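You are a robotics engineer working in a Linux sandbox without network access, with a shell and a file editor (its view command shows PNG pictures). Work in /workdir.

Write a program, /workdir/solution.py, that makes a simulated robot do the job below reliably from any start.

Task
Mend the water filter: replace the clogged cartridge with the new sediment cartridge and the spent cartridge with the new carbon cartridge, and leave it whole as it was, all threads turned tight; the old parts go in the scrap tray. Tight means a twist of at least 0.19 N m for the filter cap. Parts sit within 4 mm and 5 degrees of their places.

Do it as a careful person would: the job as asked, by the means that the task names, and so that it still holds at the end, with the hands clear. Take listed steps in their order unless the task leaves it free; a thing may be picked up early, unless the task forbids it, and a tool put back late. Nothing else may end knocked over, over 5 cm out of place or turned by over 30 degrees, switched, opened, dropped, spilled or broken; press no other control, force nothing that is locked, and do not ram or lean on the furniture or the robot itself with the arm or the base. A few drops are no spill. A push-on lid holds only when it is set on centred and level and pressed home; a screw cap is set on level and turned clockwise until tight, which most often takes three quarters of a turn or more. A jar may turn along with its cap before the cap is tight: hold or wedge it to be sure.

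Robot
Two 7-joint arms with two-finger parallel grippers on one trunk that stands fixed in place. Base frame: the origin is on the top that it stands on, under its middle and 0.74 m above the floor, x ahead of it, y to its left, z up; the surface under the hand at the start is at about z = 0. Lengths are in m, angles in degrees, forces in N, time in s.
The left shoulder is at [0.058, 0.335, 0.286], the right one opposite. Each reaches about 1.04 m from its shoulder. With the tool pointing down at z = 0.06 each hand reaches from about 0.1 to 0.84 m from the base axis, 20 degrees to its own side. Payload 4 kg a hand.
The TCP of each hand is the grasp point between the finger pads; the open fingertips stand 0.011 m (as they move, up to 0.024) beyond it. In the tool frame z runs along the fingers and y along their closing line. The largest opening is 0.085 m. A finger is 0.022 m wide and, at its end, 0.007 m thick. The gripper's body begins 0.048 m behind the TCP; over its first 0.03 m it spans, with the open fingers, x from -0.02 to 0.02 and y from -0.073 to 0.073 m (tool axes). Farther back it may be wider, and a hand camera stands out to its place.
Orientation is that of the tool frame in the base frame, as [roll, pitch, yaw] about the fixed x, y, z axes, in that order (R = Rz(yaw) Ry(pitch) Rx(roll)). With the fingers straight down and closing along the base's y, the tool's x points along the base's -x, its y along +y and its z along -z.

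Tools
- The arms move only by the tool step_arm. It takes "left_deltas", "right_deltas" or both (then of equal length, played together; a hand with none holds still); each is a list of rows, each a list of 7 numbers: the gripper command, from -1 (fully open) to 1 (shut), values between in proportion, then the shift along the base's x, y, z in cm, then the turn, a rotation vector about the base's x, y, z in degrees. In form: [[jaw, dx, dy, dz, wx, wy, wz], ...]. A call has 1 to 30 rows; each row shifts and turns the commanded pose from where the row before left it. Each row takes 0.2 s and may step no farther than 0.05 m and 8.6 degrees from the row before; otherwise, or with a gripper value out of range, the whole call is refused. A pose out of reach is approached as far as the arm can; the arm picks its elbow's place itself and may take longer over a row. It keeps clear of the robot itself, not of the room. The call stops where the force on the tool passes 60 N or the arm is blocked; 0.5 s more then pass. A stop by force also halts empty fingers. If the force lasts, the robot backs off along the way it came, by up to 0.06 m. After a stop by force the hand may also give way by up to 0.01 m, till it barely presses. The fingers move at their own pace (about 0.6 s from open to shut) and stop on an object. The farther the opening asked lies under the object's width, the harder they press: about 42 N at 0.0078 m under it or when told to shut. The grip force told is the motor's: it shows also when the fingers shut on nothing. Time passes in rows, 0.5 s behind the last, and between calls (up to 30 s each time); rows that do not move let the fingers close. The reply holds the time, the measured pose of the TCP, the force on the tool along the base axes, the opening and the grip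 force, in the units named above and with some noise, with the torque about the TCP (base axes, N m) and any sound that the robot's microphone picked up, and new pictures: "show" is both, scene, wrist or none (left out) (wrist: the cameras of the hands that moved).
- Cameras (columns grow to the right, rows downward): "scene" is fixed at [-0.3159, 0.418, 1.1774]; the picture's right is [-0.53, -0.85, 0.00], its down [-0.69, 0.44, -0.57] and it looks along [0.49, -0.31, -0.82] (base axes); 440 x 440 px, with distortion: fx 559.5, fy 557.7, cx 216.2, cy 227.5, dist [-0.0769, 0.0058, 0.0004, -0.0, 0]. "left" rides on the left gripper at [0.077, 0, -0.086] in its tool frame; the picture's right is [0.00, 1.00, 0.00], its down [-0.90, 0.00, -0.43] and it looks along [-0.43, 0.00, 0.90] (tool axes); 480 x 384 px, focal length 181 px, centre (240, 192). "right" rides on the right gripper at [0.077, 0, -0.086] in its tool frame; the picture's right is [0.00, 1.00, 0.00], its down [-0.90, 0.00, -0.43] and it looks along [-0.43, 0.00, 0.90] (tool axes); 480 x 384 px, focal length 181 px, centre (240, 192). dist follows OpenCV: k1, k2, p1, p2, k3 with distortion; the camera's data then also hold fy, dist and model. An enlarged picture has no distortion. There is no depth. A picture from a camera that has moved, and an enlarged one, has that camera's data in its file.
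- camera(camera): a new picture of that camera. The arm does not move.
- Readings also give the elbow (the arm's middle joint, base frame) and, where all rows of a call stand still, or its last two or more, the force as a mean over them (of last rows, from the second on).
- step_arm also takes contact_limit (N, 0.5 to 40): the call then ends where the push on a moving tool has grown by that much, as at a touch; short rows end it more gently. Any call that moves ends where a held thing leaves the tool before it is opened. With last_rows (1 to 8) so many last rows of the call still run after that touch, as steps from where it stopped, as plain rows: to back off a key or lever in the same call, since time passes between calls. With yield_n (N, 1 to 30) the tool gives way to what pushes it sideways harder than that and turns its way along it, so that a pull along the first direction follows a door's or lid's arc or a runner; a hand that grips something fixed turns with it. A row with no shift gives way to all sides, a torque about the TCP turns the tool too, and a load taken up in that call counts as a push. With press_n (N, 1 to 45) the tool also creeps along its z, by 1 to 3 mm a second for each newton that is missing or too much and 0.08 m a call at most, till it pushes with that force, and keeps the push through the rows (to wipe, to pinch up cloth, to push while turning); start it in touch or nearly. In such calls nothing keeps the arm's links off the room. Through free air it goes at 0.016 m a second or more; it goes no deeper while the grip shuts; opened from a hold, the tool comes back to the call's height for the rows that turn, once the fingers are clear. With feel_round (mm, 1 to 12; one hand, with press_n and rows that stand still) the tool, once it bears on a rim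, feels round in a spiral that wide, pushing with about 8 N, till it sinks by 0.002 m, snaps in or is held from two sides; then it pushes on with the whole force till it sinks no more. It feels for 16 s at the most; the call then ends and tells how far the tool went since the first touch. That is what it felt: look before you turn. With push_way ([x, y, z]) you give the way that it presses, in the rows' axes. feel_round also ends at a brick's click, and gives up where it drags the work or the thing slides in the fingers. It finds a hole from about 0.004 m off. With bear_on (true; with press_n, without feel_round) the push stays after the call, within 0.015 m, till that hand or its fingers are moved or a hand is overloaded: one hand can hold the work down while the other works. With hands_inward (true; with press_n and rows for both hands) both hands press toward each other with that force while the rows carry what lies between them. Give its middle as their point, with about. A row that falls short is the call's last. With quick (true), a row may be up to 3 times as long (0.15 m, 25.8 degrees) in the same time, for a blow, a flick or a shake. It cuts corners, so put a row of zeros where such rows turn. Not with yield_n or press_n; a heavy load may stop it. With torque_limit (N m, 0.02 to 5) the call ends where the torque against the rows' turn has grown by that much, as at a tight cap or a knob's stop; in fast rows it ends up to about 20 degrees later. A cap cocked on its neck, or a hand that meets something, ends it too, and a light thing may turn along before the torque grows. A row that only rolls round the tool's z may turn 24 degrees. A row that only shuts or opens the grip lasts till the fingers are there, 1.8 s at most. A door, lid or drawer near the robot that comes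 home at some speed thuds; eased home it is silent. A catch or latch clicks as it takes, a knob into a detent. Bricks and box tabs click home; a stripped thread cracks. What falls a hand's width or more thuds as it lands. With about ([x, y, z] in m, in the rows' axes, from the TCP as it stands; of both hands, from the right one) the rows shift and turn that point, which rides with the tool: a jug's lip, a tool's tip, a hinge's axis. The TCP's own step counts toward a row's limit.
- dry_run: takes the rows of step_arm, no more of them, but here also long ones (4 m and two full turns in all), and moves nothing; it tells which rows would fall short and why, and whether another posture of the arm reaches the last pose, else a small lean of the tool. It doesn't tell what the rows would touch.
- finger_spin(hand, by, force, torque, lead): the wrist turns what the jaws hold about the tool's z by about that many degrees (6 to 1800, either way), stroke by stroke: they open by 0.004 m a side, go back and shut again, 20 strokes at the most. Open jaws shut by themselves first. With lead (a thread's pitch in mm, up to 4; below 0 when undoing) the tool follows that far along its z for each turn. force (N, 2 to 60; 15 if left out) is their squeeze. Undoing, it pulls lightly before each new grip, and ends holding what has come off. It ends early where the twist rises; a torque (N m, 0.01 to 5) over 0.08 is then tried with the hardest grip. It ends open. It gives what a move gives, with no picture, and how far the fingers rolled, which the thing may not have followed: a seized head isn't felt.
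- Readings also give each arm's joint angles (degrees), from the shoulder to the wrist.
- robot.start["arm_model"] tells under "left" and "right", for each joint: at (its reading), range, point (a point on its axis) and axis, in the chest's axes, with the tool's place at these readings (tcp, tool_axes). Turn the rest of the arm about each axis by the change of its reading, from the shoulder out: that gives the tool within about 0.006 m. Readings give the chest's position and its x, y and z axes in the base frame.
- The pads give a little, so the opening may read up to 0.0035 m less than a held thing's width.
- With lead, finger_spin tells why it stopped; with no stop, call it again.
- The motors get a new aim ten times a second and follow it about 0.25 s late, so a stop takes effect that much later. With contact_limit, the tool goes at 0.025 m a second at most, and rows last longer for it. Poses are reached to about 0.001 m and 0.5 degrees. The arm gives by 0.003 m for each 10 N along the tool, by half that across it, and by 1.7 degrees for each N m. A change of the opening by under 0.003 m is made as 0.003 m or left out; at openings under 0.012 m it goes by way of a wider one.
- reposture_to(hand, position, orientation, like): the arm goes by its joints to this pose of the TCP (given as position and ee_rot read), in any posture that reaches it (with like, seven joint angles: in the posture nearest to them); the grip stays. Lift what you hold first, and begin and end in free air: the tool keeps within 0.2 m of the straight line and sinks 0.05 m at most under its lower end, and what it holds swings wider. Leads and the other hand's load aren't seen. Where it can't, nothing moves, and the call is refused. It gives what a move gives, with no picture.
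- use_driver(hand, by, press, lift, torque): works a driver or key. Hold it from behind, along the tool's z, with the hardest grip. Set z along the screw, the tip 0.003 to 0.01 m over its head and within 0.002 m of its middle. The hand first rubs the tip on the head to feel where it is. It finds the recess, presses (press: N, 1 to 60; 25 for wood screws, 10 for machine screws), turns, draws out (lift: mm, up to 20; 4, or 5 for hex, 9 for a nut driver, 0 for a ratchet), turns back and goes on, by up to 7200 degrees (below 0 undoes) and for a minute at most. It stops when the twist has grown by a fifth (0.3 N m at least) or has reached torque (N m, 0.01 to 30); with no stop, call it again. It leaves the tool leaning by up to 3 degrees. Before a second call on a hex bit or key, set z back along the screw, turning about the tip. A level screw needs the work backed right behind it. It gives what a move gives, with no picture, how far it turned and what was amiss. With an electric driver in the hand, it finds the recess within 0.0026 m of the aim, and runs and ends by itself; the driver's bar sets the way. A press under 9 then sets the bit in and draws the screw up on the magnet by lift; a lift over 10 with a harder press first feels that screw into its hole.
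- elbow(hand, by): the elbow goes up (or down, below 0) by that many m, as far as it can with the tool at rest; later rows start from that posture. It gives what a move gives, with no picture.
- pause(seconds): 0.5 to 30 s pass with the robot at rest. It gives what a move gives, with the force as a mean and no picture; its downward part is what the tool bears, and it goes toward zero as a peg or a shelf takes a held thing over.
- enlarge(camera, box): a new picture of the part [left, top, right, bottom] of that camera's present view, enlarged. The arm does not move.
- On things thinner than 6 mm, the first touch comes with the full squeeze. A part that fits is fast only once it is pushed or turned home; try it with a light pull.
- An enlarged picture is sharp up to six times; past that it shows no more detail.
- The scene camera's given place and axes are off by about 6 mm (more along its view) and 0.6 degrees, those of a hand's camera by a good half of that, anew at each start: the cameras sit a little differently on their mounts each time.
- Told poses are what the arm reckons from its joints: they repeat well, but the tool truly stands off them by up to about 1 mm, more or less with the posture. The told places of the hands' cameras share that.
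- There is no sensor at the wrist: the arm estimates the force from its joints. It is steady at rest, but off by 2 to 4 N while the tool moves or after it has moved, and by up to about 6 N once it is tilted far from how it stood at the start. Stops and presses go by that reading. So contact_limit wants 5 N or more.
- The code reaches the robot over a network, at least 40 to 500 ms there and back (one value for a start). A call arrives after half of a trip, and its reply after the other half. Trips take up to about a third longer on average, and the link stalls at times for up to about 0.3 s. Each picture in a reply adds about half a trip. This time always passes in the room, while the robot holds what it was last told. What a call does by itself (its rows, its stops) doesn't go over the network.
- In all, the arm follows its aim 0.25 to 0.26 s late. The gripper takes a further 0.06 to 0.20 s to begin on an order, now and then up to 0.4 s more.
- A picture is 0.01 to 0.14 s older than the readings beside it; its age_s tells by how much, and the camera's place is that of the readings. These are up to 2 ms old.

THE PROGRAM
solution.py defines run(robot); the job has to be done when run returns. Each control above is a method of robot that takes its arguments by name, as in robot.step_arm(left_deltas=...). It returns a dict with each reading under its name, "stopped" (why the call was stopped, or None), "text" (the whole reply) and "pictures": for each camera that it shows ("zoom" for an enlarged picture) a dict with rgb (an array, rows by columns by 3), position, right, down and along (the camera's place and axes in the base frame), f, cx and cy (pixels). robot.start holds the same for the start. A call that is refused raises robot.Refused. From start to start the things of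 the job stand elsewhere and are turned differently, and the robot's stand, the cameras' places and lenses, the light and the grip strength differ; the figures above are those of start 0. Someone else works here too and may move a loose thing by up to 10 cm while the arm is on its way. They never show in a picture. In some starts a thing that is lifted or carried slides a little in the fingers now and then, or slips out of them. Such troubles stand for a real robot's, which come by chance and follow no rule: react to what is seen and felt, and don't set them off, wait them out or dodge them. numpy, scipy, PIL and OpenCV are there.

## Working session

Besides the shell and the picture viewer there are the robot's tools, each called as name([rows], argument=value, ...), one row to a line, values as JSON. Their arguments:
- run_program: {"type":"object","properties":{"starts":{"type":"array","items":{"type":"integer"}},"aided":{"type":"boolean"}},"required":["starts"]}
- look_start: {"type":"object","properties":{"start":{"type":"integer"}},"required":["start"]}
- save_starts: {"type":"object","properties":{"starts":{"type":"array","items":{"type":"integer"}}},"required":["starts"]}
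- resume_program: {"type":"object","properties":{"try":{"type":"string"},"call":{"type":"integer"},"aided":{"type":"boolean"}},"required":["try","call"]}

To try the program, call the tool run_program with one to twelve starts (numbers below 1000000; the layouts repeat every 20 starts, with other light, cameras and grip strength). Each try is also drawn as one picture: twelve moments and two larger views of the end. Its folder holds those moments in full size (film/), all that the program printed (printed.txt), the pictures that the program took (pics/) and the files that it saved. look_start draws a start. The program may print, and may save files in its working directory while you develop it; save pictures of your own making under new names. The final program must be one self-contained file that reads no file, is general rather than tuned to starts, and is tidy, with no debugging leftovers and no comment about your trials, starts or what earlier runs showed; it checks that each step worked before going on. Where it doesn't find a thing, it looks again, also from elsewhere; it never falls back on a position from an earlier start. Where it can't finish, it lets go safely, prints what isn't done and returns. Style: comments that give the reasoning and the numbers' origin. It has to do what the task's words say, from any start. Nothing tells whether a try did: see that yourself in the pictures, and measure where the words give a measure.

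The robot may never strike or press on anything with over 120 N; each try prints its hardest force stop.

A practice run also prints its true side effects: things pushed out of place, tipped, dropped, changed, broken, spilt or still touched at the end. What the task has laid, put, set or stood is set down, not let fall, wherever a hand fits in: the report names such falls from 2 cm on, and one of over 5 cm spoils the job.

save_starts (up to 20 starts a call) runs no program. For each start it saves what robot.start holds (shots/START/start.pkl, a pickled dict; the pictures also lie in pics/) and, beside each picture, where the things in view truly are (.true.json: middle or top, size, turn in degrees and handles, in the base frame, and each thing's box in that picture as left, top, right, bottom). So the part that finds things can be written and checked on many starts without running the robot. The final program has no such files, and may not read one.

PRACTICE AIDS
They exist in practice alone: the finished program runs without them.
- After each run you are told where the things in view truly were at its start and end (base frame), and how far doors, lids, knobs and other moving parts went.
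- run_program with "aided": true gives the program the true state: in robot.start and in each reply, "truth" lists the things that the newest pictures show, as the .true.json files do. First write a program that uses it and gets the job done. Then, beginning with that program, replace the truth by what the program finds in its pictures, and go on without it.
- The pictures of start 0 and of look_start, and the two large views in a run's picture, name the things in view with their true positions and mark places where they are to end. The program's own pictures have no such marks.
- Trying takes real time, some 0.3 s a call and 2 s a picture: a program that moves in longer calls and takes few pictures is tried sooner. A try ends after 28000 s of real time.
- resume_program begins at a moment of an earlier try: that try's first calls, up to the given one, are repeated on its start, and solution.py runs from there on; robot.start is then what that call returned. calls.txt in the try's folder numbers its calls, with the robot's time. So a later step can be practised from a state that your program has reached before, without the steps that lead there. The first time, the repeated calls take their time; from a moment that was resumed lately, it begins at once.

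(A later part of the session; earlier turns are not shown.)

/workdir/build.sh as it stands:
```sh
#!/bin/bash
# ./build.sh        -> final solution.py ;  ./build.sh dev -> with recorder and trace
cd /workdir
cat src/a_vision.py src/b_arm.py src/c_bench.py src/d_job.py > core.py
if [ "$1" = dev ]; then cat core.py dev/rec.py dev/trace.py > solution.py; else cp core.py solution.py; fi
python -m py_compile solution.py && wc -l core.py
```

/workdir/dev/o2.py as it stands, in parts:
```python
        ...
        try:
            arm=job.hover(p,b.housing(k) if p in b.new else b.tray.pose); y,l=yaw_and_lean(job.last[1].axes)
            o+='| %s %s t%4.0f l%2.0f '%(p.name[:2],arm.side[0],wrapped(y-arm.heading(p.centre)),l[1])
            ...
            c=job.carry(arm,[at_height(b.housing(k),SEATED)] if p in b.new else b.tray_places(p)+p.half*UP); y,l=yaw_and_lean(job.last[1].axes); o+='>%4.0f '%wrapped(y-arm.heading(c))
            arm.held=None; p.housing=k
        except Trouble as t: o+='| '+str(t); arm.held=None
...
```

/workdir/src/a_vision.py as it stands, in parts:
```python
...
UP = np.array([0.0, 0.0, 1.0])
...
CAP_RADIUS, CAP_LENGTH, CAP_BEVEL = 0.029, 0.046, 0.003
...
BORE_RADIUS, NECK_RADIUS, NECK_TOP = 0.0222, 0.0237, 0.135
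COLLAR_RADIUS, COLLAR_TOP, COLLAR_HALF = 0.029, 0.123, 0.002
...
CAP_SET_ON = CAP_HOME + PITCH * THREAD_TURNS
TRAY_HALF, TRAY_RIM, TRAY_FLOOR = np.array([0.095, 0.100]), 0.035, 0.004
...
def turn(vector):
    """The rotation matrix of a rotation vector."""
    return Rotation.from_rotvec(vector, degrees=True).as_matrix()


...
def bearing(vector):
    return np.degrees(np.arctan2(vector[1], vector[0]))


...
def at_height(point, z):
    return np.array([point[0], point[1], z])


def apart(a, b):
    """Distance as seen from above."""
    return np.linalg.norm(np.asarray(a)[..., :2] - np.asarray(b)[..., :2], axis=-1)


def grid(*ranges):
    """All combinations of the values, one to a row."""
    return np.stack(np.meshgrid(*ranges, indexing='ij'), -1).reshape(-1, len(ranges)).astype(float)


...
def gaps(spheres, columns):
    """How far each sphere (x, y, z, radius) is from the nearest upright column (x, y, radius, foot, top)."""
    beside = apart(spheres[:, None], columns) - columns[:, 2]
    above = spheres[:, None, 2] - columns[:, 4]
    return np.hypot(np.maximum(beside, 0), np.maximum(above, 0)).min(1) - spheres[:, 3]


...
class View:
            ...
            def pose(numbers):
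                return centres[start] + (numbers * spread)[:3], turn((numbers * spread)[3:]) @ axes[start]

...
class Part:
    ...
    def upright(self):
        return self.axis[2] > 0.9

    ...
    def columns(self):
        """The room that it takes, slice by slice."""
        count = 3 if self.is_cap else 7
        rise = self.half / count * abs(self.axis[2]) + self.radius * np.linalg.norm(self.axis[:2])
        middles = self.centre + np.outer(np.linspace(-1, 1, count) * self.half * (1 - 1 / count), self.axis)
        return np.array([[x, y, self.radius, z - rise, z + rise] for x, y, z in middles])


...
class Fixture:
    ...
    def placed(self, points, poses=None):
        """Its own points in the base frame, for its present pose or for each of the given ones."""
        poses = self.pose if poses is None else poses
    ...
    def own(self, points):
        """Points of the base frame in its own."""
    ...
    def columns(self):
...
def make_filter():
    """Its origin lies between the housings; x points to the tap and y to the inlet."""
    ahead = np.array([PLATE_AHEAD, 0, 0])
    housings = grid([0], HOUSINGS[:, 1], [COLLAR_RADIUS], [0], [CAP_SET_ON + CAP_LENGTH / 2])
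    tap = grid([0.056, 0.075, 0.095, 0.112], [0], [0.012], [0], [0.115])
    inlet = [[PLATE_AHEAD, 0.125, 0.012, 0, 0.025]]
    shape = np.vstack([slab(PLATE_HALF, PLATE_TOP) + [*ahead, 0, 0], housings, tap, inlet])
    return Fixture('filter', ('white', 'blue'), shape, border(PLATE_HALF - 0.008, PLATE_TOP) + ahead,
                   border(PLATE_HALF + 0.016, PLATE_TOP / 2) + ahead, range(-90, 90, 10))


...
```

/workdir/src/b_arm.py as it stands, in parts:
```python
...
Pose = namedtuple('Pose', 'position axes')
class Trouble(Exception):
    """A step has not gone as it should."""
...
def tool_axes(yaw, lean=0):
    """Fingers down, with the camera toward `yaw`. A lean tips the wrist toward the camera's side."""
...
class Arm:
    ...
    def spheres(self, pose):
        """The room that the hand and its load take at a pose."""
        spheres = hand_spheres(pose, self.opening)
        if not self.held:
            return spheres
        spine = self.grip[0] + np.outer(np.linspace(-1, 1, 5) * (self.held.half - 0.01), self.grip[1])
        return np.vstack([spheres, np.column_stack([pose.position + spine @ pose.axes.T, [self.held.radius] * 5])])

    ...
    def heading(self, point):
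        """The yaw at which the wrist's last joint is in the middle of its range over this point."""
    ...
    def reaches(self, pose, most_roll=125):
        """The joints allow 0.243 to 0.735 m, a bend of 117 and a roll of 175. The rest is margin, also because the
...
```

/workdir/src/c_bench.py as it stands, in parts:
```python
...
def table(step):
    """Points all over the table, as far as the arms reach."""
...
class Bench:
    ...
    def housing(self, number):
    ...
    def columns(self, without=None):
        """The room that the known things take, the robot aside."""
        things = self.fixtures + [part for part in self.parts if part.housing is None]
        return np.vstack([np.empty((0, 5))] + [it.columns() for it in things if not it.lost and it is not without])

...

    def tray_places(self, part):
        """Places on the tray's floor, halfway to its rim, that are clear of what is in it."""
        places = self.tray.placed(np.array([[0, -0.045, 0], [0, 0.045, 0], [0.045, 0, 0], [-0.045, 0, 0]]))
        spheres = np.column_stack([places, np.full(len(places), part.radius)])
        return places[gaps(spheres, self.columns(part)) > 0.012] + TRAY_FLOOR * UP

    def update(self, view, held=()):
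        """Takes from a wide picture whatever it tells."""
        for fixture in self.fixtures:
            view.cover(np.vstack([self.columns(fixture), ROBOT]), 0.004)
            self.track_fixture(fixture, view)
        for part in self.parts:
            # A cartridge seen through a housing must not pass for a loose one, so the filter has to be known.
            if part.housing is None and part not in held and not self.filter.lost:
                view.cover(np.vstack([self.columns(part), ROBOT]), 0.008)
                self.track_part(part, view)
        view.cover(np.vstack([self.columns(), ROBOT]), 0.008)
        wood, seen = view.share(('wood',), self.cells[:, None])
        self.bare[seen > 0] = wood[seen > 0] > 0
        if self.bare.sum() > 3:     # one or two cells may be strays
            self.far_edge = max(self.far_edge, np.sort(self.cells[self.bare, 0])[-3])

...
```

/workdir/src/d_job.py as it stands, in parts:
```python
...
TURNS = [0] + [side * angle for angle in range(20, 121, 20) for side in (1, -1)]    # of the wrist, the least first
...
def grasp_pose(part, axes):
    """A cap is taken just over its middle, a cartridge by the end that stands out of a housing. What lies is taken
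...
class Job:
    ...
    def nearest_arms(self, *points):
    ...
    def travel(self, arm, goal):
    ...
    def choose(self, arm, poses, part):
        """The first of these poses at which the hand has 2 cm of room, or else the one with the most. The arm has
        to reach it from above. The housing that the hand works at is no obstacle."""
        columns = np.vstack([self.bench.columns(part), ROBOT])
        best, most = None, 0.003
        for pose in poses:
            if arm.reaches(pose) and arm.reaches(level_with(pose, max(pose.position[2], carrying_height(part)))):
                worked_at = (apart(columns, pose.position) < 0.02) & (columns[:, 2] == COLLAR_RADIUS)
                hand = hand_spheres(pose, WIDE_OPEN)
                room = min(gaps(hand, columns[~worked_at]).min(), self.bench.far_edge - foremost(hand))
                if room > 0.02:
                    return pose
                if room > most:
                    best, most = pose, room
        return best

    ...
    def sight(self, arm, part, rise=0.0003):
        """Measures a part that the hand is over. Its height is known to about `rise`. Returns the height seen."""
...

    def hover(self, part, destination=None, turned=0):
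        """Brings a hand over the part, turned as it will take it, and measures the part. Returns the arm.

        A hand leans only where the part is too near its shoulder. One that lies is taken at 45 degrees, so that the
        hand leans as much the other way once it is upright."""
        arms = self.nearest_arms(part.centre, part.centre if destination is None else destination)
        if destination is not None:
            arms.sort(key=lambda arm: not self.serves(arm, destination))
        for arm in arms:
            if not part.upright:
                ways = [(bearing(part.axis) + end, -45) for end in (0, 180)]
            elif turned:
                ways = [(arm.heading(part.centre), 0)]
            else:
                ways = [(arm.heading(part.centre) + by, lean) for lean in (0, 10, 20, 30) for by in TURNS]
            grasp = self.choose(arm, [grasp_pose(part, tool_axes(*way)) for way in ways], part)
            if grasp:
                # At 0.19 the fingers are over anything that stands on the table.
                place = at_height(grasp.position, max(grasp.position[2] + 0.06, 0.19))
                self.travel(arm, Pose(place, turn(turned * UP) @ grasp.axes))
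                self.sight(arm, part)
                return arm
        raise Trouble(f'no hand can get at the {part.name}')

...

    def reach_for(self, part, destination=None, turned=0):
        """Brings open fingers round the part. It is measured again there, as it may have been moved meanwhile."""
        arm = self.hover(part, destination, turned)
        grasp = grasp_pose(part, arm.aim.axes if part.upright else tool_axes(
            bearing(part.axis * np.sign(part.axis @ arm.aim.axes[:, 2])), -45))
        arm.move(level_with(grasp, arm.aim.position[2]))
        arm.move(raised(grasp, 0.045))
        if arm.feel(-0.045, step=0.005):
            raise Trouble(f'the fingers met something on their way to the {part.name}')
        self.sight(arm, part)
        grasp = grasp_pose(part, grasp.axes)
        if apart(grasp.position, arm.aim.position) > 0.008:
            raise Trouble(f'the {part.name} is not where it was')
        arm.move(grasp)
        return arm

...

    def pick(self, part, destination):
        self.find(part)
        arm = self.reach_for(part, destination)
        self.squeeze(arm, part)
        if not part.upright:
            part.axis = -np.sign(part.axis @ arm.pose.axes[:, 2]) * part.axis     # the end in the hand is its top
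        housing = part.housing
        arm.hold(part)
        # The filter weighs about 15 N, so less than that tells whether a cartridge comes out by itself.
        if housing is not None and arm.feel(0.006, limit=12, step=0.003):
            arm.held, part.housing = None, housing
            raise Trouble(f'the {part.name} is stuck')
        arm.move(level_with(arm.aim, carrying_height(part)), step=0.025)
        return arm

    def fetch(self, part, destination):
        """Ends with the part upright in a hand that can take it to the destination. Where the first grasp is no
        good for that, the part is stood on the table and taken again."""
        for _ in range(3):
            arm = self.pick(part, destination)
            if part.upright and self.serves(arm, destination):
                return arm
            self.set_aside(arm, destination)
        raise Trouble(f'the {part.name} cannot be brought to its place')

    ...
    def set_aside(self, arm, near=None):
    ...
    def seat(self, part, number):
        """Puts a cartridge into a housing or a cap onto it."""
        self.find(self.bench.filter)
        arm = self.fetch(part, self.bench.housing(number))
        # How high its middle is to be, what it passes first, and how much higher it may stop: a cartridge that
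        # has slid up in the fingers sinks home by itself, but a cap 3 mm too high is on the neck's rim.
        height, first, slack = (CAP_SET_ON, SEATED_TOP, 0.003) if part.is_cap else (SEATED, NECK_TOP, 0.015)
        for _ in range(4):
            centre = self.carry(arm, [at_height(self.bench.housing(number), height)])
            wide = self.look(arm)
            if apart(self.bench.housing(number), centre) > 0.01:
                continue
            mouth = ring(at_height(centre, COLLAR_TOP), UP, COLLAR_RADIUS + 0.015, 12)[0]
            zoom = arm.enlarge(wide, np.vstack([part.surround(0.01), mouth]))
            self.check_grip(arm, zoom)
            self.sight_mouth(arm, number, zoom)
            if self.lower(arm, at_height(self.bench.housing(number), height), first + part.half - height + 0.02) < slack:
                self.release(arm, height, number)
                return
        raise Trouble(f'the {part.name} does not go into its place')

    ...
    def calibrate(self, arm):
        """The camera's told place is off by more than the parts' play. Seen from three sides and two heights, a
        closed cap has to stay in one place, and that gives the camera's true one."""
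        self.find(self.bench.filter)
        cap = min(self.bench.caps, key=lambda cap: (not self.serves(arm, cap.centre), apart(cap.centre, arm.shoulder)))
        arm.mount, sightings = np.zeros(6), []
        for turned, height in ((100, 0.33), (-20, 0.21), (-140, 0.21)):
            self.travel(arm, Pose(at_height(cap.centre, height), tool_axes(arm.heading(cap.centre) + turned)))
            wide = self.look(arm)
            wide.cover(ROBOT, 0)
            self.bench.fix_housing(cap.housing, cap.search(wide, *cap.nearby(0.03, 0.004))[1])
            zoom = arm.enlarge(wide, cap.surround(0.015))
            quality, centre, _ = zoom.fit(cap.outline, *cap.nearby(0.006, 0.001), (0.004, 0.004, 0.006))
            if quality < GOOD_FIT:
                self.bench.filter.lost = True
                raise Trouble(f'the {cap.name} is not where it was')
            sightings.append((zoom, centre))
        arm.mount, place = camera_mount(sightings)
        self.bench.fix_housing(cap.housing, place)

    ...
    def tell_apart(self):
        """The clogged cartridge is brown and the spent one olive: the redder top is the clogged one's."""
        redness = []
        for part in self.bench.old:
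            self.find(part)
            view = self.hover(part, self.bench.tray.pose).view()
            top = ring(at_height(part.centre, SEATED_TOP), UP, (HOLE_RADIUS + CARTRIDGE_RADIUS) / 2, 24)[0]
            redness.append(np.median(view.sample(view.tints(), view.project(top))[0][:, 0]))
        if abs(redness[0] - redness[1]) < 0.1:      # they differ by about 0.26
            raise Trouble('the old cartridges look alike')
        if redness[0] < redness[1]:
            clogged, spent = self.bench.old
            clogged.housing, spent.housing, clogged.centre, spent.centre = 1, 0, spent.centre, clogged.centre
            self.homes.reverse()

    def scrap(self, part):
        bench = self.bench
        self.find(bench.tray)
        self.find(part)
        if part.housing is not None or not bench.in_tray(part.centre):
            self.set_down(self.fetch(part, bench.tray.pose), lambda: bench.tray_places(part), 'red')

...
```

```bash
cd /workdir
python - <<'E'
p='src/a_vision.py'; s=open(p).read()
s=s.replace("[COLLAR_RADIUS], [0], [CAP_SET_ON + CAP_LENGTH / 2])","[COLLAR_RADIUS], [0], [NECK_TOP])")
open(p,'w').write(s)
p='src/b_arm.py'; s=open(p).read()
s=s.replace("(self.held.half - 0.01)","(self.held.half - 0.7 * self.held.radius)")
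open(p,'w').write(s)
p='src/c_bench.py'; s=open(p).read()
s=s.replace('''        things = self.fixtures + [part for part in self.parts if part.housing is None]
''','''        things = self.fixtures + [part for part in self.parts if part.housing is None or not self.filter.lost]
''')
a=s.index('    def tray_places'); b=s.index('    def update')
s=s[:a]+'''    def tray_places(self, part):
        """Places toward the tray's corners that are clear of its rim and of what is in it."""
        places = self.tray.placed(np.vstack([grid([out, -out], [-out, out], [TRAY_FLOOR]) for out in (0.045, 0.06)]))
        spheres = np.column_stack([places, np.full(len(places), part.radius)])
        return places[gaps(spheres, self.columns(part)) > 0.003]

'''+s[b:]
open(p,'w').write(s)
p='src/d_job.py'; s=open(p).read()
s=s.replace("worked_at = (apart(columns, pose.position) < 0.02) & (columns[:, 2] == COLLAR_RADIUS)",
 "worked_at = (apart(columns, pose.position) < 0.02) & (pose.position[2] > NECK_TOP)")
a=s.index('    def hover('); b=s.index('    def reach_for')
s=s[:a]+'''    def hover(self, part, destinations=(), turned=0):
        """Brings a hand over the part, turned as it will take it, and measures the part. Returns the arm.

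        A hand leans only where the part is too near its shoulder. One that lies is taken at 45 degrees, so that the
        hand leans as much the other way once it is upright."""
        arms = self.nearest_arms(part.centre, *destinations[:1])
        able = [arm for arm in arms if self.serves(arm, destinations)]
        for arm, lean in [(arm, lean) for group in (able, arms) for lean in (0, 10, 20, 30) for arm in group]:
            if not part.upright:
                ways = [(bearing(part.axis) + end, -45) for end in (0, 180)]
            else:
                ways = [(arm.heading(part.centre) + by, lean) for by in TURNS]
            grasp = self.choose(arm, [grasp_pose(part, tool_axes(*way)) for way in ways[:1 if turned else None]], part)
            if grasp and not (turned and lean):
                # At 0.19 the fingers are over anything that stands on the table.
                place = at_height(grasp.position, max(grasp.position[2] + 0.06, 0.19))
                self.travel(arm, Pose(place, turn(turned * UP) @ grasp.axes))
                self.sight(arm, part)
                return arm
        raise Trouble(f'no hand can get at the {part.name}')

    @staticmethod
    def serves(arm, places):
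        """Whether the arm can lower a part onto one of these places."""
        return any(all(arm.reaches(Pose(at_height(place, z), tool_axes(arm.heading(place)))) for z in (0.125, 0.32))
                   for place in places)

'''+s[b:]
s=s.replace("def reach_for(self, part, destination=None, turned=0)","def reach_for(self, part, destinations=(), turned=0)").replace("self.hover(part, destination, turned)","self.hover(part, destinations, turned)")
s=s.replace("def pick(self, part, destination)","def pick(self, part, destinations)").replace("self.reach_for(part, destination)","self.reach_for(part, destinations)")
s=s.replace("def fetch(self, part, destination)","def fetch(self, part, destinations)").replace("self.pick(part, destination)","self.pick(part, destinations)").replace("self.serves(arm, destination):","self.serves(arm, destinations):").replace("self.set_aside(arm, destination)","self.set_aside(arm, destinations[0])")
s=s.replace("take it to the destination.","take it to one of the destinations.")
s=s.replace("self.fetch(part, self.bench.housing(number))","self.fetch(part, [self.bench.housing(number)])")
s=s.replace("self.serves(arm, cap.centre)","self.serves(arm, [cap.centre])")
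s=s.replace("self.hover(part, self.bench.tray.pose)","self.hover(part, self.bench.tray_places(part))")
s=s.replace("self.fetch(part, bench.tray.pose)","self.fetch(part, bench.tray_places(part))")
open(p,'w').write(s)
p='dev/o2.py'; s=open(p).read()
s=s.replace("b.housing(k) if p in b.new else b.tray.pose","[b.housing(k)] if p in b.new else b.tray_places(p)").replace("arm.held=None; p.housing=k","arm.held=None; p.centre=c; p.housing=k if p in b.new else None; o+='' if p in b.new else str(b.tray.own(c)[:2])")
open(p,'w').write(s)
E
./build.sh dev && python dev/o2.py | cut -c1-3,38-
```

```text
1320 core.py
 0  | se l t   0 l10 >   0 | ca l t   0 l 0 >   0 | cl r t   0 l 0 >   0 [ 0.045 -0.045]| sp r t   0 l 0 >  20 [0.045 0.045]
 1  | se l t   0 l 0 >   0 | ca l t   0 l 0 >   0 | cl r t   0 l 0 >   0 [ 0.045 -0.045]| sp r t   0 l 0 >  40 [0.045 0.045]
 2  | se l t   0 l 0 >   0 | ca l t   0 l 0 >   0 | cl r t   0 l 0 >   0 [ 0.045 -0.045]| sp r t   0 l 0 >  20 [0.045 0.045]
 3  | se l t   0 l 0 >   0 | ca l t   0 l 0 >   0 | cl r t   0 l 0 >   0 [ 0.045 -0.045]| sp r t   0 l 0 >  20 [0.045 0.045]
 4  | se r t -80 l 0 >   0 | ca r t -20 l 0 >   0 | cl r t   0 l 0 >   0 [ 0.045 -0.045]| sp r t   0 l 0 >  40 [0.045 0.045]
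 5  | se l t   0 l 0 >   0 | ca l t   0 l10 >   0 | cl r t   0 l 0 >   0 [ 0.045 -0.045]| sp r t   0 l 0 >  20 [0.045 0.045]
 6  | se l t   0 l 0 >   0 | ca l t   0 l 0 >   0 | cl r t   0 l 0 >   0 [ 0.045 -0.045]| sp r t   0 l 0 >  40 [0.045 0.045]
 7  | se l t   0 l 0 >   0 | ca l t   0 l 0 >   0 | cl r t   0 l 0 >   0 [ 0.045 -0.045]| sp r t   0 l 0 >  20 [0.045 0.045]
 8  | se l t   0 l 0 >   0 | ca l t   0 l20 >  40 | cl r t   0 l 0 >   0 [ 0.045 -0.045]| sp r t   0 l 0 >  20 [0.045 0.045]
 9  | se l t   0 l10 >   0 | ca l t   0 l 0 >   0 | cl r t   0 l 0 >   0 [ 0.045 -0.045]| sp r t   0 l 0 >  20 [0.045 0.045]
10  | se r t   0 l 0 >   0 | ca l t   0 l 0 >   0 | cl r t   0 l 0 >   0 [ 0.045 -0.045]| sp r t   0 l 0 >  40 [0.045 0.045]
11  | se l t   0 l 0 >   0 | ca l t   0 l 0 >   0 | cl r t   0 l 0 >   0 [ 0.045 -0.045]| sp r t   0 l 0 >  20 [0.045 0.045]
12  | se r t-120 l10 >   0 | ca l t   0 l 0 >   0 | cl r t   0 l 0 >   0 [ 0.045 -0.045]| sp r t   0 l 0 >  20 [0.045 0.045]
13  | se l t   0 l 0 >   0 | ca l t   0 l 0 >   0 | cl r t   0 l 0 >   0 [ 0.045 -0.045]| sp r t   0 l 0 >  20 [0.045 0.045]
14  | se l t   0 l 0 >   0 | ca r t   0 l 0 >   0 | cl r t   0 l 0 >   0 [ 0.045 -0.045]| sp r t   0 l 0 >  40 [0.045 0.045]
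15  | se l t   0 l10 >   0 | ca l t   0 l 0 >   0 | cl r t   0 l 0 >   0 [ 0.045 -0.045]| sp r t   0 l 0 >  20 [0.045 0.045]
16  | se l t   0 l 0 >   0 | ca l t   0 l 0 >   0 | cl r t   0 l 0 >   0 [ 0.045 -0.045]| sp r t   0 l 0 >  20 [0.045 0.045]
17  | se l t   0 l20 >   0 | ca l t   0 l 0 >   0 | cl r t   0 l 0 >   0 [ 0.045 -0.045]| sp r t   0 l 0 >  20 [0.045 0.045]
18  | se l t   0 l10 >   0 | ca l t   0 l 0 >   0 | cl r t   0 l 0 >   0 [ 0.045 -0.045]| sp r t   0 l 0 >   0 [0.045 0.045]
19  | se l t   0 l 0 >   0 | ca l t   0 l 0 >   0 | cl r t   0 l 0 >   0 [ 0.045 -0.045]| sp r t   0 l 0 >  40 [0.045 0.045]
```

```bash
cd /workdir && cat build.sh && cat src/a_vision.py
```

```text
#!/bin/bash
# ./build.sh        -> final solution.py ;  ./build.sh dev -> with recorder and trace
cd /workdir
cat src/a_vision.py src/b_arm.py src/c_bench.py src/d_job.py > core.py
if [ "$1" = dev ]; then cat core.py dev/rec.py dev/trace.py > solution.py; else cp core.py solution.py; fi
python -m py_compile solution.py && wc -l core.py
"""Mends the water filter in the order of its leaflet: caps off, old cartridges out, new ones in, caps on.

The parts are all cylinders of known size. Each is found by its colours in a wide picture of a hand camera and then
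measured by its edges in an enlarged one. Every step starts from where its part is seen to be, so a step that goes
wrong (a thing moved, slid or slipped) is simply taken again. Lengths are in m, angles in degrees, forces in N.
"""
from collections import namedtuple
from functools import partial

import cv2
import numpy as np
from scipy.optimize import least_squares
from scipy.spatial.transform import Rotation

UP = np.array([0.0, 0.0, 1.0])

# Sizes of the product, measured in pictures. Heights are over the table.
CAP_RADIUS, CAP_LENGTH, CAP_BEVEL = 0.029, 0.046, 0.003
CARTRIDGE_RADIUS, CARTRIDGE_LENGTH, CARTRIDGE_BEVEL = 0.0195, 0.125, 0.0013
HOLE_RADIUS, END_PIECE = 0.0059, 0.008      # a cartridge's hole, and the length of its coloured ends
BEVEL_STEEPNESS = 4 / 3                     # a bevel's height over its width
PLATE_HALF, PLATE_TOP, PLATE_AHEAD = np.array([0.064, 0.114]), 0.031, 0.010
HOUSINGS = np.array([[0, 0.058, 0], [0, -0.058, 0]])    # from their common middle
BORE_RADIUS, NECK_RADIUS, NECK_TOP = 0.0222, 0.0237, 0.135
COLLAR_RADIUS, COLLAR_TOP, COLLAR_HALF = 0.029, 0.123, 0.002
SEATED = 0.1005                             # middle of a cartridge on its seat
SEATED_TOP = SEATED + CARTRIDGE_LENGTH / 2
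PITCH, THREAD_TURNS = 0.003, 3
CAP_HOME = COLLAR_TOP + CAP_LENGTH / 2      # middle of a cap that is screwed down
CAP_SET_ON = CAP_HOME + PITCH * THREAD_TURNS
TRAY_HALF, TRAY_RIM, TRAY_FLOOR = np.array([0.095, 0.100]), 0.035, 0.004
LEAFLET_HALF, LEAFLET_TOP, LEAFLET_SLOPE = np.array([0.097, 0.210]), 0.265, 1.6

# Colours as (red over green, blue over green, lightness), in logarithms and relative to the table's wood in the
# same picture: that takes out the light and the camera's cast.
COLOURS = {'wood': (0, 0, 0), 'white': (-0.19, 0.33, 0.15), 'grey': (-0.08, 0.27, -0.7), 'black': (-0.13, 0.29, -1.3),
           'blue': (-0.55, 0.77, -0.3), 'red': (0.76, 0.28, -0.35), 'green': (-1.0, -0.07, -0.3),
           'brown': (0.3, -0.16, -0.95), 'olive': (-0.36, 0.14, 0.0)}


# ---------------------------------------------------------------------------------------------------------- geometry

def unit(vector):
    return vector / np.maximum(np.linalg.norm(vector, axis=-1, keepdims=True), 1e-9)


def dot(a, b):
    return np.sum(a * b, -1, keepdims=True)


def turn(vector):
    """The rotation matrix of a rotation vector."""
    return Rotation.from_rotvec(vector, degrees=True).as_matrix()


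def swing(start, end):
    """The shortest rotation vector that turns one unit vector into another."""
    axis = np.cross(start, end)
    return unit(axis) * np.degrees(np.arctan2(np.linalg.norm(axis), start @ end))


def bearing(vector):
    return np.degrees(np.arctan2(vector[1], vector[0]))


def wrapped(angle):
    return (angle + 180) % 360 - 180


def at_height(point, z):
    return np.array([point[0], point[1], z])


def apart(a, b):
    """Distance as seen from above."""
    return np.linalg.norm(np.asarray(a)[..., :2] - np.asarray(b)[..., :2], axis=-1)


def grid(*ranges):
    """All combinations of the values, one to a row."""
    return np.stack(np.meshgrid(*ranges, indexing='ij'), -1).reshape(-1, len(ranges)).astype(float)


def span(half, step):
    """Values from -half to half, zero among them."""
    return np.linspace(-half, half, 2 * max(1, round(half / step)) + 1)


def border(half, z):
    """Points round a level rectangle, about 2 cm apart."""
    return np.vstack([grid(span(half[0], 0.02), [-half[1], half[1]], [z]),
                      grid([-half[0], half[0]], span(half[1], 0.02), [z])])


def arc(centre, axis, first, radius, angles):
    """Points and tangents on circles; the angles are in radians from the direction `first`."""
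    spoke = np.cos(angles) * first + np.sin(angles) * np.cross(axis, first)
    points = centre + radius * spoke
    return points, np.broadcast_to(np.cross(axis, spoke), points.shape)


def ring(centre, axis, radius, count):
    first = unit(np.cross(axis, [0.36, 0.48, 0.8]))      # any direction that is not a part's axis
    return arc(centre, axis, first, radius, np.linspace(0, 2 * np.pi, count, endpoint=False)[:, None])


def joined(curves):
    return tuple(np.concatenate(column, axis=-2) for column in zip(*curves))


def silhouette(eye, centre, axis, radius, half, count, bevels=(0, 0)):
    """Points and tangents round the outline that cylinders show to the eye. The bevels are those of top and foot."""
    height = dot(eye - centre, axis)
    across = eye - centre - height * axis
    graze = np.arccos(radius / np.maximum(np.linalg.norm(across, axis=-1, keepdims=True), 1.001 * radius))
    share = np.linspace(-0.92, 0.92, count)[:, None]
    curves = []
    for end, bevel in zip((1, -1), bevels):
        # Where the end face shows, its far rim is the outline, otherwise its near rim.
        face_seen = end * height > half
        middle = centre + end * (half - BEVEL_STEEPNESS * bevel) * axis
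        angles = np.where(face_seen, np.pi + share * (np.pi - graze), share * graze)
        points, tangents = arc(middle, axis, unit(across), radius, angles)
        spokes = (points - middle) / radius
        bevel_seen = dot(BEVEL_STEEPNESS * spokes + end * axis, eye - points) > 0
        curves.append((points + (bevel_seen != face_seen) * bevel * (BEVEL_STEEPNESS * end * axis - spokes), tangents))
    for side in (1, -1):
        points = arc(centre + share[::2] * half * axis, axis, unit(across), radius, side * graze)[0]
        curves.append((points, np.broadcast_to(axis, points.shape)))
    return joined(curves)


def gaps(spheres, columns):
    """How far each sphere (x, y, z, radius) is from the nearest upright column (x, y, radius, foot, top)."""
    beside = apart(spheres[:, None], columns) - columns[:, 2]
    above = spheres[:, None, 2] - columns[:, 4]
    return np.hypot(np.maximum(beside, 0), np.maximum(above, 0)).min(1) - spheres[:, 3]


# ---------------------------------------------------------------------------------------------------------- pictures

class View:
    """One picture of a hand camera, with the place that it was taken from."""

    def __init__(self, picture, mount, opening):
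        self.picture = picture
        self.rgb = cv2.GaussianBlur(picture['rgb'].astype(np.float32), (0, 0), 0.8)
        self.middle = np.array([picture['cx'], picture['cy']]) - 0.5     # pixels are counted by their middles
        self.told_axes = np.array([picture[key] for key in ('right', 'down', 'along')]).T
        # `mount` is the camera's own shift and turn from the place that is told.
        self.eye = picture['position'] + self.told_axes @ mount[:3]
        self.axes = self.told_axes @ turn(mount[3:])
        rows, columns = np.indices(self.rgb.shape[:2])
        right, down = (columns - self.middle[0]) / picture['f'], (rows - self.middle[1]) / picture['f']
        # The fingertips are 0.125 m off and show from a slope of 0.18 down, the palm from 0.71; 8 mm for the mount.
        self.past_hand = (down < 0.1) | (down < 0.64) & (np.abs(right) < (opening / 2 - 0.008) / 0.125)
        self.clear = self.past_hand.astype(np.uint8)
        self.labels = None

    def project(self, points):
        local = (points - self.eye) @ self.axes
        return local[..., :2] / np.maximum(local[..., 2:], 0.01) * self.picture['f'] + self.middle

    def pixel_size(self, points):
        return max((points.reshape(-1, 3).mean(0) - self.eye) @ self.axes[:, 2], 0.01) / self.picture['f']

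    def cover(self, columns, margin):
        """From now on, what these columns (x, y, radius, foot, top) hide counts as out of sight."""
        self.clear = self.past_hand.astype(np.uint8)
        columns = np.minimum(columns, [np.inf] * 4 + [self.eye[2] - 0.03])     # nothing higher is in the picture
        spokes = ring(np.zeros(3), UP, 1, 16)[0] * (columns[:, None, 2:3] + margin)
        rims = np.hstack([columns[:, None, [0, 1, end]] + spokes for end in (3, 4)])
        for rim in np.round(self.project(rims)).astype(np.int32):
            cv2.fillConvexPoly(self.clear, cv2.convexHull(rim), 0)

    def sample(self, image, pixels):
        """The image's values at these pixels, and 1 where they are in sight."""
        height, width = self.clear.shape
        columns, rows = np.moveaxis(np.round(pixels).astype(int), -1, 0)
        inside = (columns >= 0) & (columns < width) & (rows >= 0) & (rows < height)
        index = np.clip(rows, 0, height - 1), np.clip(columns, 0, width - 1)
        return image[index], self.clear[index] * inside

    def tints(self):
        """Every pixel's colour in the terms of COLOURS."""
        red, green, blue = np.moveaxis(self.rgb + 1, -1, 0)
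        # Wide limits round the hue of the wood, which fills much of any wide picture.
        woody = (red > 1.15 * green) & (red < 1.65 * green) & (red > 1.5 * blue) & (red < 4 * blue) & (red > 50)
        wood = np.median(self.rgb[woody] if woody.any() else self.rgb.reshape(-1, 3), axis=0)
        red, green, blue = np.moveaxis(np.log((self.rgb + 8) / (wood + 8)), -1, 0)   # 8 calms the grain in the dark
        return np.stack([red - green, blue - green, (red + green + blue) / 3], -1)

    def share(self, colours, points):
        """For each set of points: the share of those in sight that has one of the colours, and the share in sight."""
        if self.labels is None:
            # Shadows change the lightness, so it counts less than the hue.
            misses = (self.tints()[..., None, :] - np.array(list(COLOURS.values()))) * [1, 1, 0.3]
            self.labels = np.sum(misses ** 2, -1).argmin(-1)
        labels, seen = self.sample(self.labels, self.project(points))
        hits = np.array([name in colours for name in COLOURS])[labels] * seen
        return hits.sum(-1) / np.maximum(seen.sum(-1), 1), seen.mean(-1)

    def normals(self, points, tangents):
        return unit(self.project(points + 1e-4 * tangents) - self.project(points))[..., ::-1] * [1, -1]

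    def sharpest(self, points, tangents):
        """Which of these outlines have the clearest change across them, judged over three widths."""
        pixels, normals, best = self.project(points), self.normals(points, tangents), set()
        for width in (0.0005, 0.0012, 0.0025):
            step = normals * max(1.5, width / self.pixel_size(points))
            inner, inner_seen = self.sample(self.rgb, pixels - step)
            outer, outer_seen = self.sample(self.rgb, pixels + step)
            change = np.linalg.norm(outer - inner, axis=-1) / (np.linalg.norm(outer + inner, axis=-1) / 2 + 20)
            # Strong edges count no more than fair ones, and a hidden point as a faint one.
            best.add(np.where(inner_seen & outer_seen, np.tanh(change / 0.12), 0.25).mean(-1).argmax())
        return sorted(best)

    def edges(self, points, tangents, reach):
        """The sharpest edge within reach of each point: its pixel, its normal and a weight (0 if hidden or faint)."""
        pixels, normals = self.project(points), self.normals(points, tangents)
        steps = span(max(2.0, reach / self.pixel_size(points)) + 1.5, 0.5)
        line = (pixels[:, None] + steps[:, None] * normals[:, None]).astype(np.float32)
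        profile = cv2.remap(self.rgb, line[..., 0], line[..., 1], cv2.INTER_LINEAR, borderMode=cv2.BORDER_REPLICATE)
        slope = np.linalg.norm(profile[:, 4:] - profile[:, :-4], axis=-1)
        peak = slope[:, 1:-1].argmax(1) + 1
        before, best, after = (slope[np.arange(len(peak)), peak + shift] for shift in (-1, 0, 1))
        between = np.clip((before - after) / 2 / np.minimum(before - 2 * best + after, -1e-6), -1, 1)
        found = pixels + (steps[peak + 2] + between * (steps[1] - steps[0]))[:, None] * normals
        # The grain alone makes slopes of up to about 3 grey levels.
        return found, normals, np.clip((best - 3) / 8, 0, 1) * self.sample(self.rgb, pixels)[1]

    def fit(self, outline, centres, axes, shift, tilt=0.0):
        """Lays outline(eye, centre, axis) on the picture's edges. It starts from the likeliest of the given poses,
        from which it may be off by about `shift` (along x, y and z) and `tilt`.

        Returns the share of the outline in sight that has an edge right under it, the centre and the axis."""
        centres, axes = np.broadcast_arrays(centres, axes)
        spread = np.array([*shift, tilt, tilt, tilt])
        size = self.pixel_size(centres)
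        noise = max(0.0002 / size, 0.6)     # in pixels: the sizes are known to 0.2 mm, an edge to 0.6 pixels

        def settle(start):
            def pose(numbers):
                return centres[start] + (numbers * spread)[:3], turn((numbers * spread)[3:]) @ axes[start]

            def misses(numbers):
                return dot(self.project(outline(self.eye, *pose(numbers))[0]) - found, normals)[:, 0] / noise

            numbers = np.zeros(6)
            for reach in (0.002, 0.0012, 0.0007, 0.0004):
                found, normals, weights = self.edges(*outline(self.eye, *pose(numbers)), reach)
                # An edge far off the outline belongs to something else; arcsinh lets it count less.
                numbers = least_squares(lambda x: np.append(weights * np.arcsinh(misses(x)), x), numbers, max_nfev=8).x
            points, tangents = outline(self.eye, *pose(numbers))
            found, normals, weights = self.edges(points, tangents, max(0.0012, 4 * size))
            seen = max(self.sample(self.rgb, self.project(points))[1].sum(), len(points) / 3)
            return np.sum((np.abs(misses(numbers)) < 2.5) & (weights > 0.2)) / seen, *pose(numbers)

        starts = self.sharpest(*outline(self.eye, centres[:, None], axes[:, None]))
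        return max(map(settle, starts), key=lambda result: result[0])


# ------------------------------------------------------------------------------------------------------------ things

class Part:
    """A cap or a cartridge. Its axis points to its top, which is a cap's closed end."""

    def __init__(self, name, colours):
        self.name, self.colours = name, colours
        self.is_cap = name.endswith('cap')
        self.radius = CAP_RADIUS if self.is_cap else CARTRIDGE_RADIUS
        self.half = (CAP_LENGTH if self.is_cap else CARTRIDGE_LENGTH) / 2
        self.centre, self.axis = None, UP
        self.housing = None     # the number of the housing that it is in or on
        self.lost = True        # then its place is only a guess

    @property
    def upright(self):
        return self.axis[2] > 0.9

    def nearby(self, reach, step):
        """Poses round its own, as (centres, axes)."""
        steps = grid(span(reach, step), span(reach, step), [0] if self.upright else span(12, 3))
        return self.centre + steps * [1, 1, 0], turn(steps * UP) @ self.axis

    def surround(self, margin):
        """Points round it; of a cartridge in a housing only round the end that stands out."""
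        ends = (self.half, -self.half if self.is_cap or self.housing is None else self.half - END_PIECE)
        return np.vstack([ring(self.centre + end * self.axis, self.axis, self.radius + margin, 12)[0] for end in ends])

    def top_outline(self, eye, centre, axis):
        """The edges at its top: a cap's face or a cartridge's hole, and the band round that end."""
        if self.is_cap:
            inner, band, bevel = CAP_RADIUS - CAP_BEVEL, BEVEL_STEEPNESS * CAP_BEVEL, CAP_BEVEL
        else:
            inner, band, bevel = HOLE_RADIUS, END_PIECE, CARTRIDGE_BEVEL
            axis = axis * np.sign(dot(eye - centre, axis))     # both ends are alike: take the nearer
        band_centre = centre + (self.half - band / 2) * axis
        return joined([ring(centre + self.half * axis, axis, inner, 32),
                       silhouette(eye, band_centre, axis, self.radius, band / 2, 15, (bevel, 0))])

    def outline(self, eye, centre, axis):
        bevels = (CAP_BEVEL, 0) if self.is_cap else (CARTRIDGE_BEVEL, CARTRIDGE_BEVEL)
        return joined([self.top_outline(eye, centre, axis),
                       silhouette(eye, centre, axis, self.radius, self.half, 21, bevels)])

    def likeness(self, view, centres, axes, margin=0.005):
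        """How well each pose has the part's colours just inside its outline and none just outside: up to 1, and
        nan where too little of it is in sight."""
        def share(change):
            return view.share(self.colours, silhouette(view.eye, centres[..., None, :], axes[..., None, :],
                                                       self.radius + change, self.half + change, 9)[0])
        (core, seen), (inside, _), (outside, seen_outside) = share(-self.radius / 2), share(-margin), share(margin)
        return np.where((seen > 0.55) & (seen_outside > 0.4), (core + inside) / 2 - outside, np.nan)

    def search(self, view, centres, axes):
        """The best of these poses by its colours, improved nearby: (likeness, centre, axis)."""
        centres, axes = np.broadcast_arrays(centres, axes)
        spine = centres[:, None] + self.half * np.array([[0.6], [0], [-0.6]]) * axes[:, None]
        likely = view.share(self.colours, spine)[0] > 0.5
        if not likely.any():
            return 0, self.centre, self.axis
        centres, axes = centres[likely], axes[likely]
        best = np.nan_to_num(self.likeness(view, centres, axes, 0.006)).argmax()
        steps = grid(span(0.008, 0.002), span(0.008, 0.002), [0] if axes[best, 2] > 0.99 else span(9, 3))
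        centres, axes = centres[best] + steps * [1, 1, 0], turn(steps * UP) @ axes[best]
        best = np.nan_to_num(self.likeness(view, centres, axes, 0.002)).argmax()
        return np.nan_to_num(self.likeness(view, centres[best], axes[best])), centres[best], axes[best]

    def columns(self):
        """The room that it takes, slice by slice."""
        count = 3 if self.is_cap else 7
        rise = self.half / count * abs(self.axis[2]) + self.radius * np.linalg.norm(self.axis[:2])
        middles = self.centre + np.outer(np.linspace(-1, 1, count) * self.half * (1 - 1 / count), self.axis)
        return np.array([[x, y, self.radius, z - rise, z + rise] for x, y, z in middles])


def mouth_outline(eye, foot, axis):
    """The edges at the top of an open housing."""
    return joined([ring(foot + NECK_TOP * axis, axis, BORE_RADIUS, 32),
                   ring(foot + NECK_TOP * axis, axis, NECK_RADIUS, 32),
                   silhouette(eye, foot + (COLLAR_TOP - COLLAR_HALF) * axis, axis, COLLAR_RADIUS, COLLAR_HALF, 17)])


class Fixture:
    """The filter, the tray or the leaflet: something that stands on the table at a pose (x, y, yaw).

    `shape` is the room that it takes, as columns. `inside` are points that show its colours, `outside` points
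    beside it that do not. `turns` are the yaws at which it is looked for at first."""

    def __init__(self, name, colours, shape, inside, outside, turns):
        self.name, self.colours, self.shape, self.turns = name, colours, shape, turns
        self.inside, self.outside = inside, outside
        self.pose, self.lost = None, True

    def placed(self, points, poses=None):
        """Its own points in the base frame, for its present pose or for each of the given ones."""
        poses = self.pose if poses is None else poses
        return points @ np.swapaxes(turn(poses * UP), -1, -2) + (poses * [1, 1, 0])[..., None, :]

    def own(self, points):
        """Points of the base frame in its own."""
        return (points - at_height(self.pose, 0)) @ turn(self.pose * UP)

    def likeness(self, view, poses):
        inside, seen = view.share(self.colours, self.placed(self.inside, poses))
        outside, seen_outside = view.share(self.colours, self.placed(self.outside, poses))
        return np.where((seen > 0.6) & (seen_outside > 0.6), inside - outside, np.nan)

    def search(self, view, poses):
        """The best of these poses by its colours, improved nearby: (likeness, pose)."""
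        likely = view.share(self.colours, self.placed(self.inside[::5], poses))[0] > 0.5
        if not likely.any():
            return 0, poses[0]
        pose = poses[likely][np.nan_to_num(self.likeness(view, poses[likely])).argmax()]
        poses = pose + grid(span(0.024, 0.003), span(0.024, 0.003), span(8, 2))
        scores = np.nan_to_num(self.likeness(view, poses))
        return scores.max(), poses[scores >= scores.max() - 0.02].mean(0)

    def columns(self):
        return np.column_stack([self.placed(self.shape[:, :3] * [1, 1, 0])[:, :2], self.shape[:, 2:]])


def slab(half, top):
    """Columns that fill a rectangle."""
    return grid(span(half[0] - 0.01, 0.02), span(half[1] - 0.01, 0.02), [0.014], [0], [top])


def make_filter():
    """Its origin lies between the housings; x points to the tap and y to the inlet."""
    ahead = np.array([PLATE_AHEAD, 0, 0])
    housings = grid([0], HOUSINGS[:, 1], [COLLAR_RADIUS], [0], [NECK_TOP])
    tap = grid([0.056, 0.075, 0.095, 0.112], [0], [0.012], [0], [0.115])
    inlet = [[PLATE_AHEAD, 0.125, 0.012, 0, 0.025]]
    shape = np.vstack([slab(PLATE_HALF, PLATE_TOP) + [*ahead, 0, 0], housings, tap, inlet])
    return Fixture('filter', ('white', 'blue'), shape, border(PLATE_HALF - 0.008, PLATE_TOP) + ahead,
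                   border(PLATE_HALF + 0.016, PLATE_TOP / 2) + ahead, range(-90, 90, 10))


def make_tray():
    rim = np.array([[x, y, 0.008, 0, TRAY_RIM] for x, y, _ in border(TRAY_HALF - 0.003, 0)])
    return Fixture('tray', ('red',), rim, border(TRAY_HALF - 0.010, TRAY_RIM), border(TRAY_HALF + 0.016, TRAY_RIM / 2),
                   range(-40, 50, 10))


def make_leaflet():
    """It faces along its own -x and leans back from its foot."""
    def face(depths, ys):
        return np.array([[depth - LEAFLET_HALF[0], y, max(0, depth) * LEAFLET_SLOPE] for depth, y in grid(depths, ys)])
    shape = slab(LEAFLET_HALF, 0)
    shape[:, 4] = np.minimum((shape[:, 0] + LEAFLET_HALF[0] + 0.01) * LEAFLET_SLOPE, LEAFLET_TOP)
    depths, width = np.linspace(0.01, 0.09, 8), LEAFLET_HALF[1]
    inside = np.vstack([face([0.01], span(width - 0.01, 0.02)), face(depths, [0.01 - width, width - 0.01])])
    outside = np.vstack([face([-0.012], span(width, 0.02)), face(depths, [-0.015 - width, width + 0.015])])
    return Fixture('leaflet', ('white',), shape, inside, outside, range(-60, 70, 10))
```

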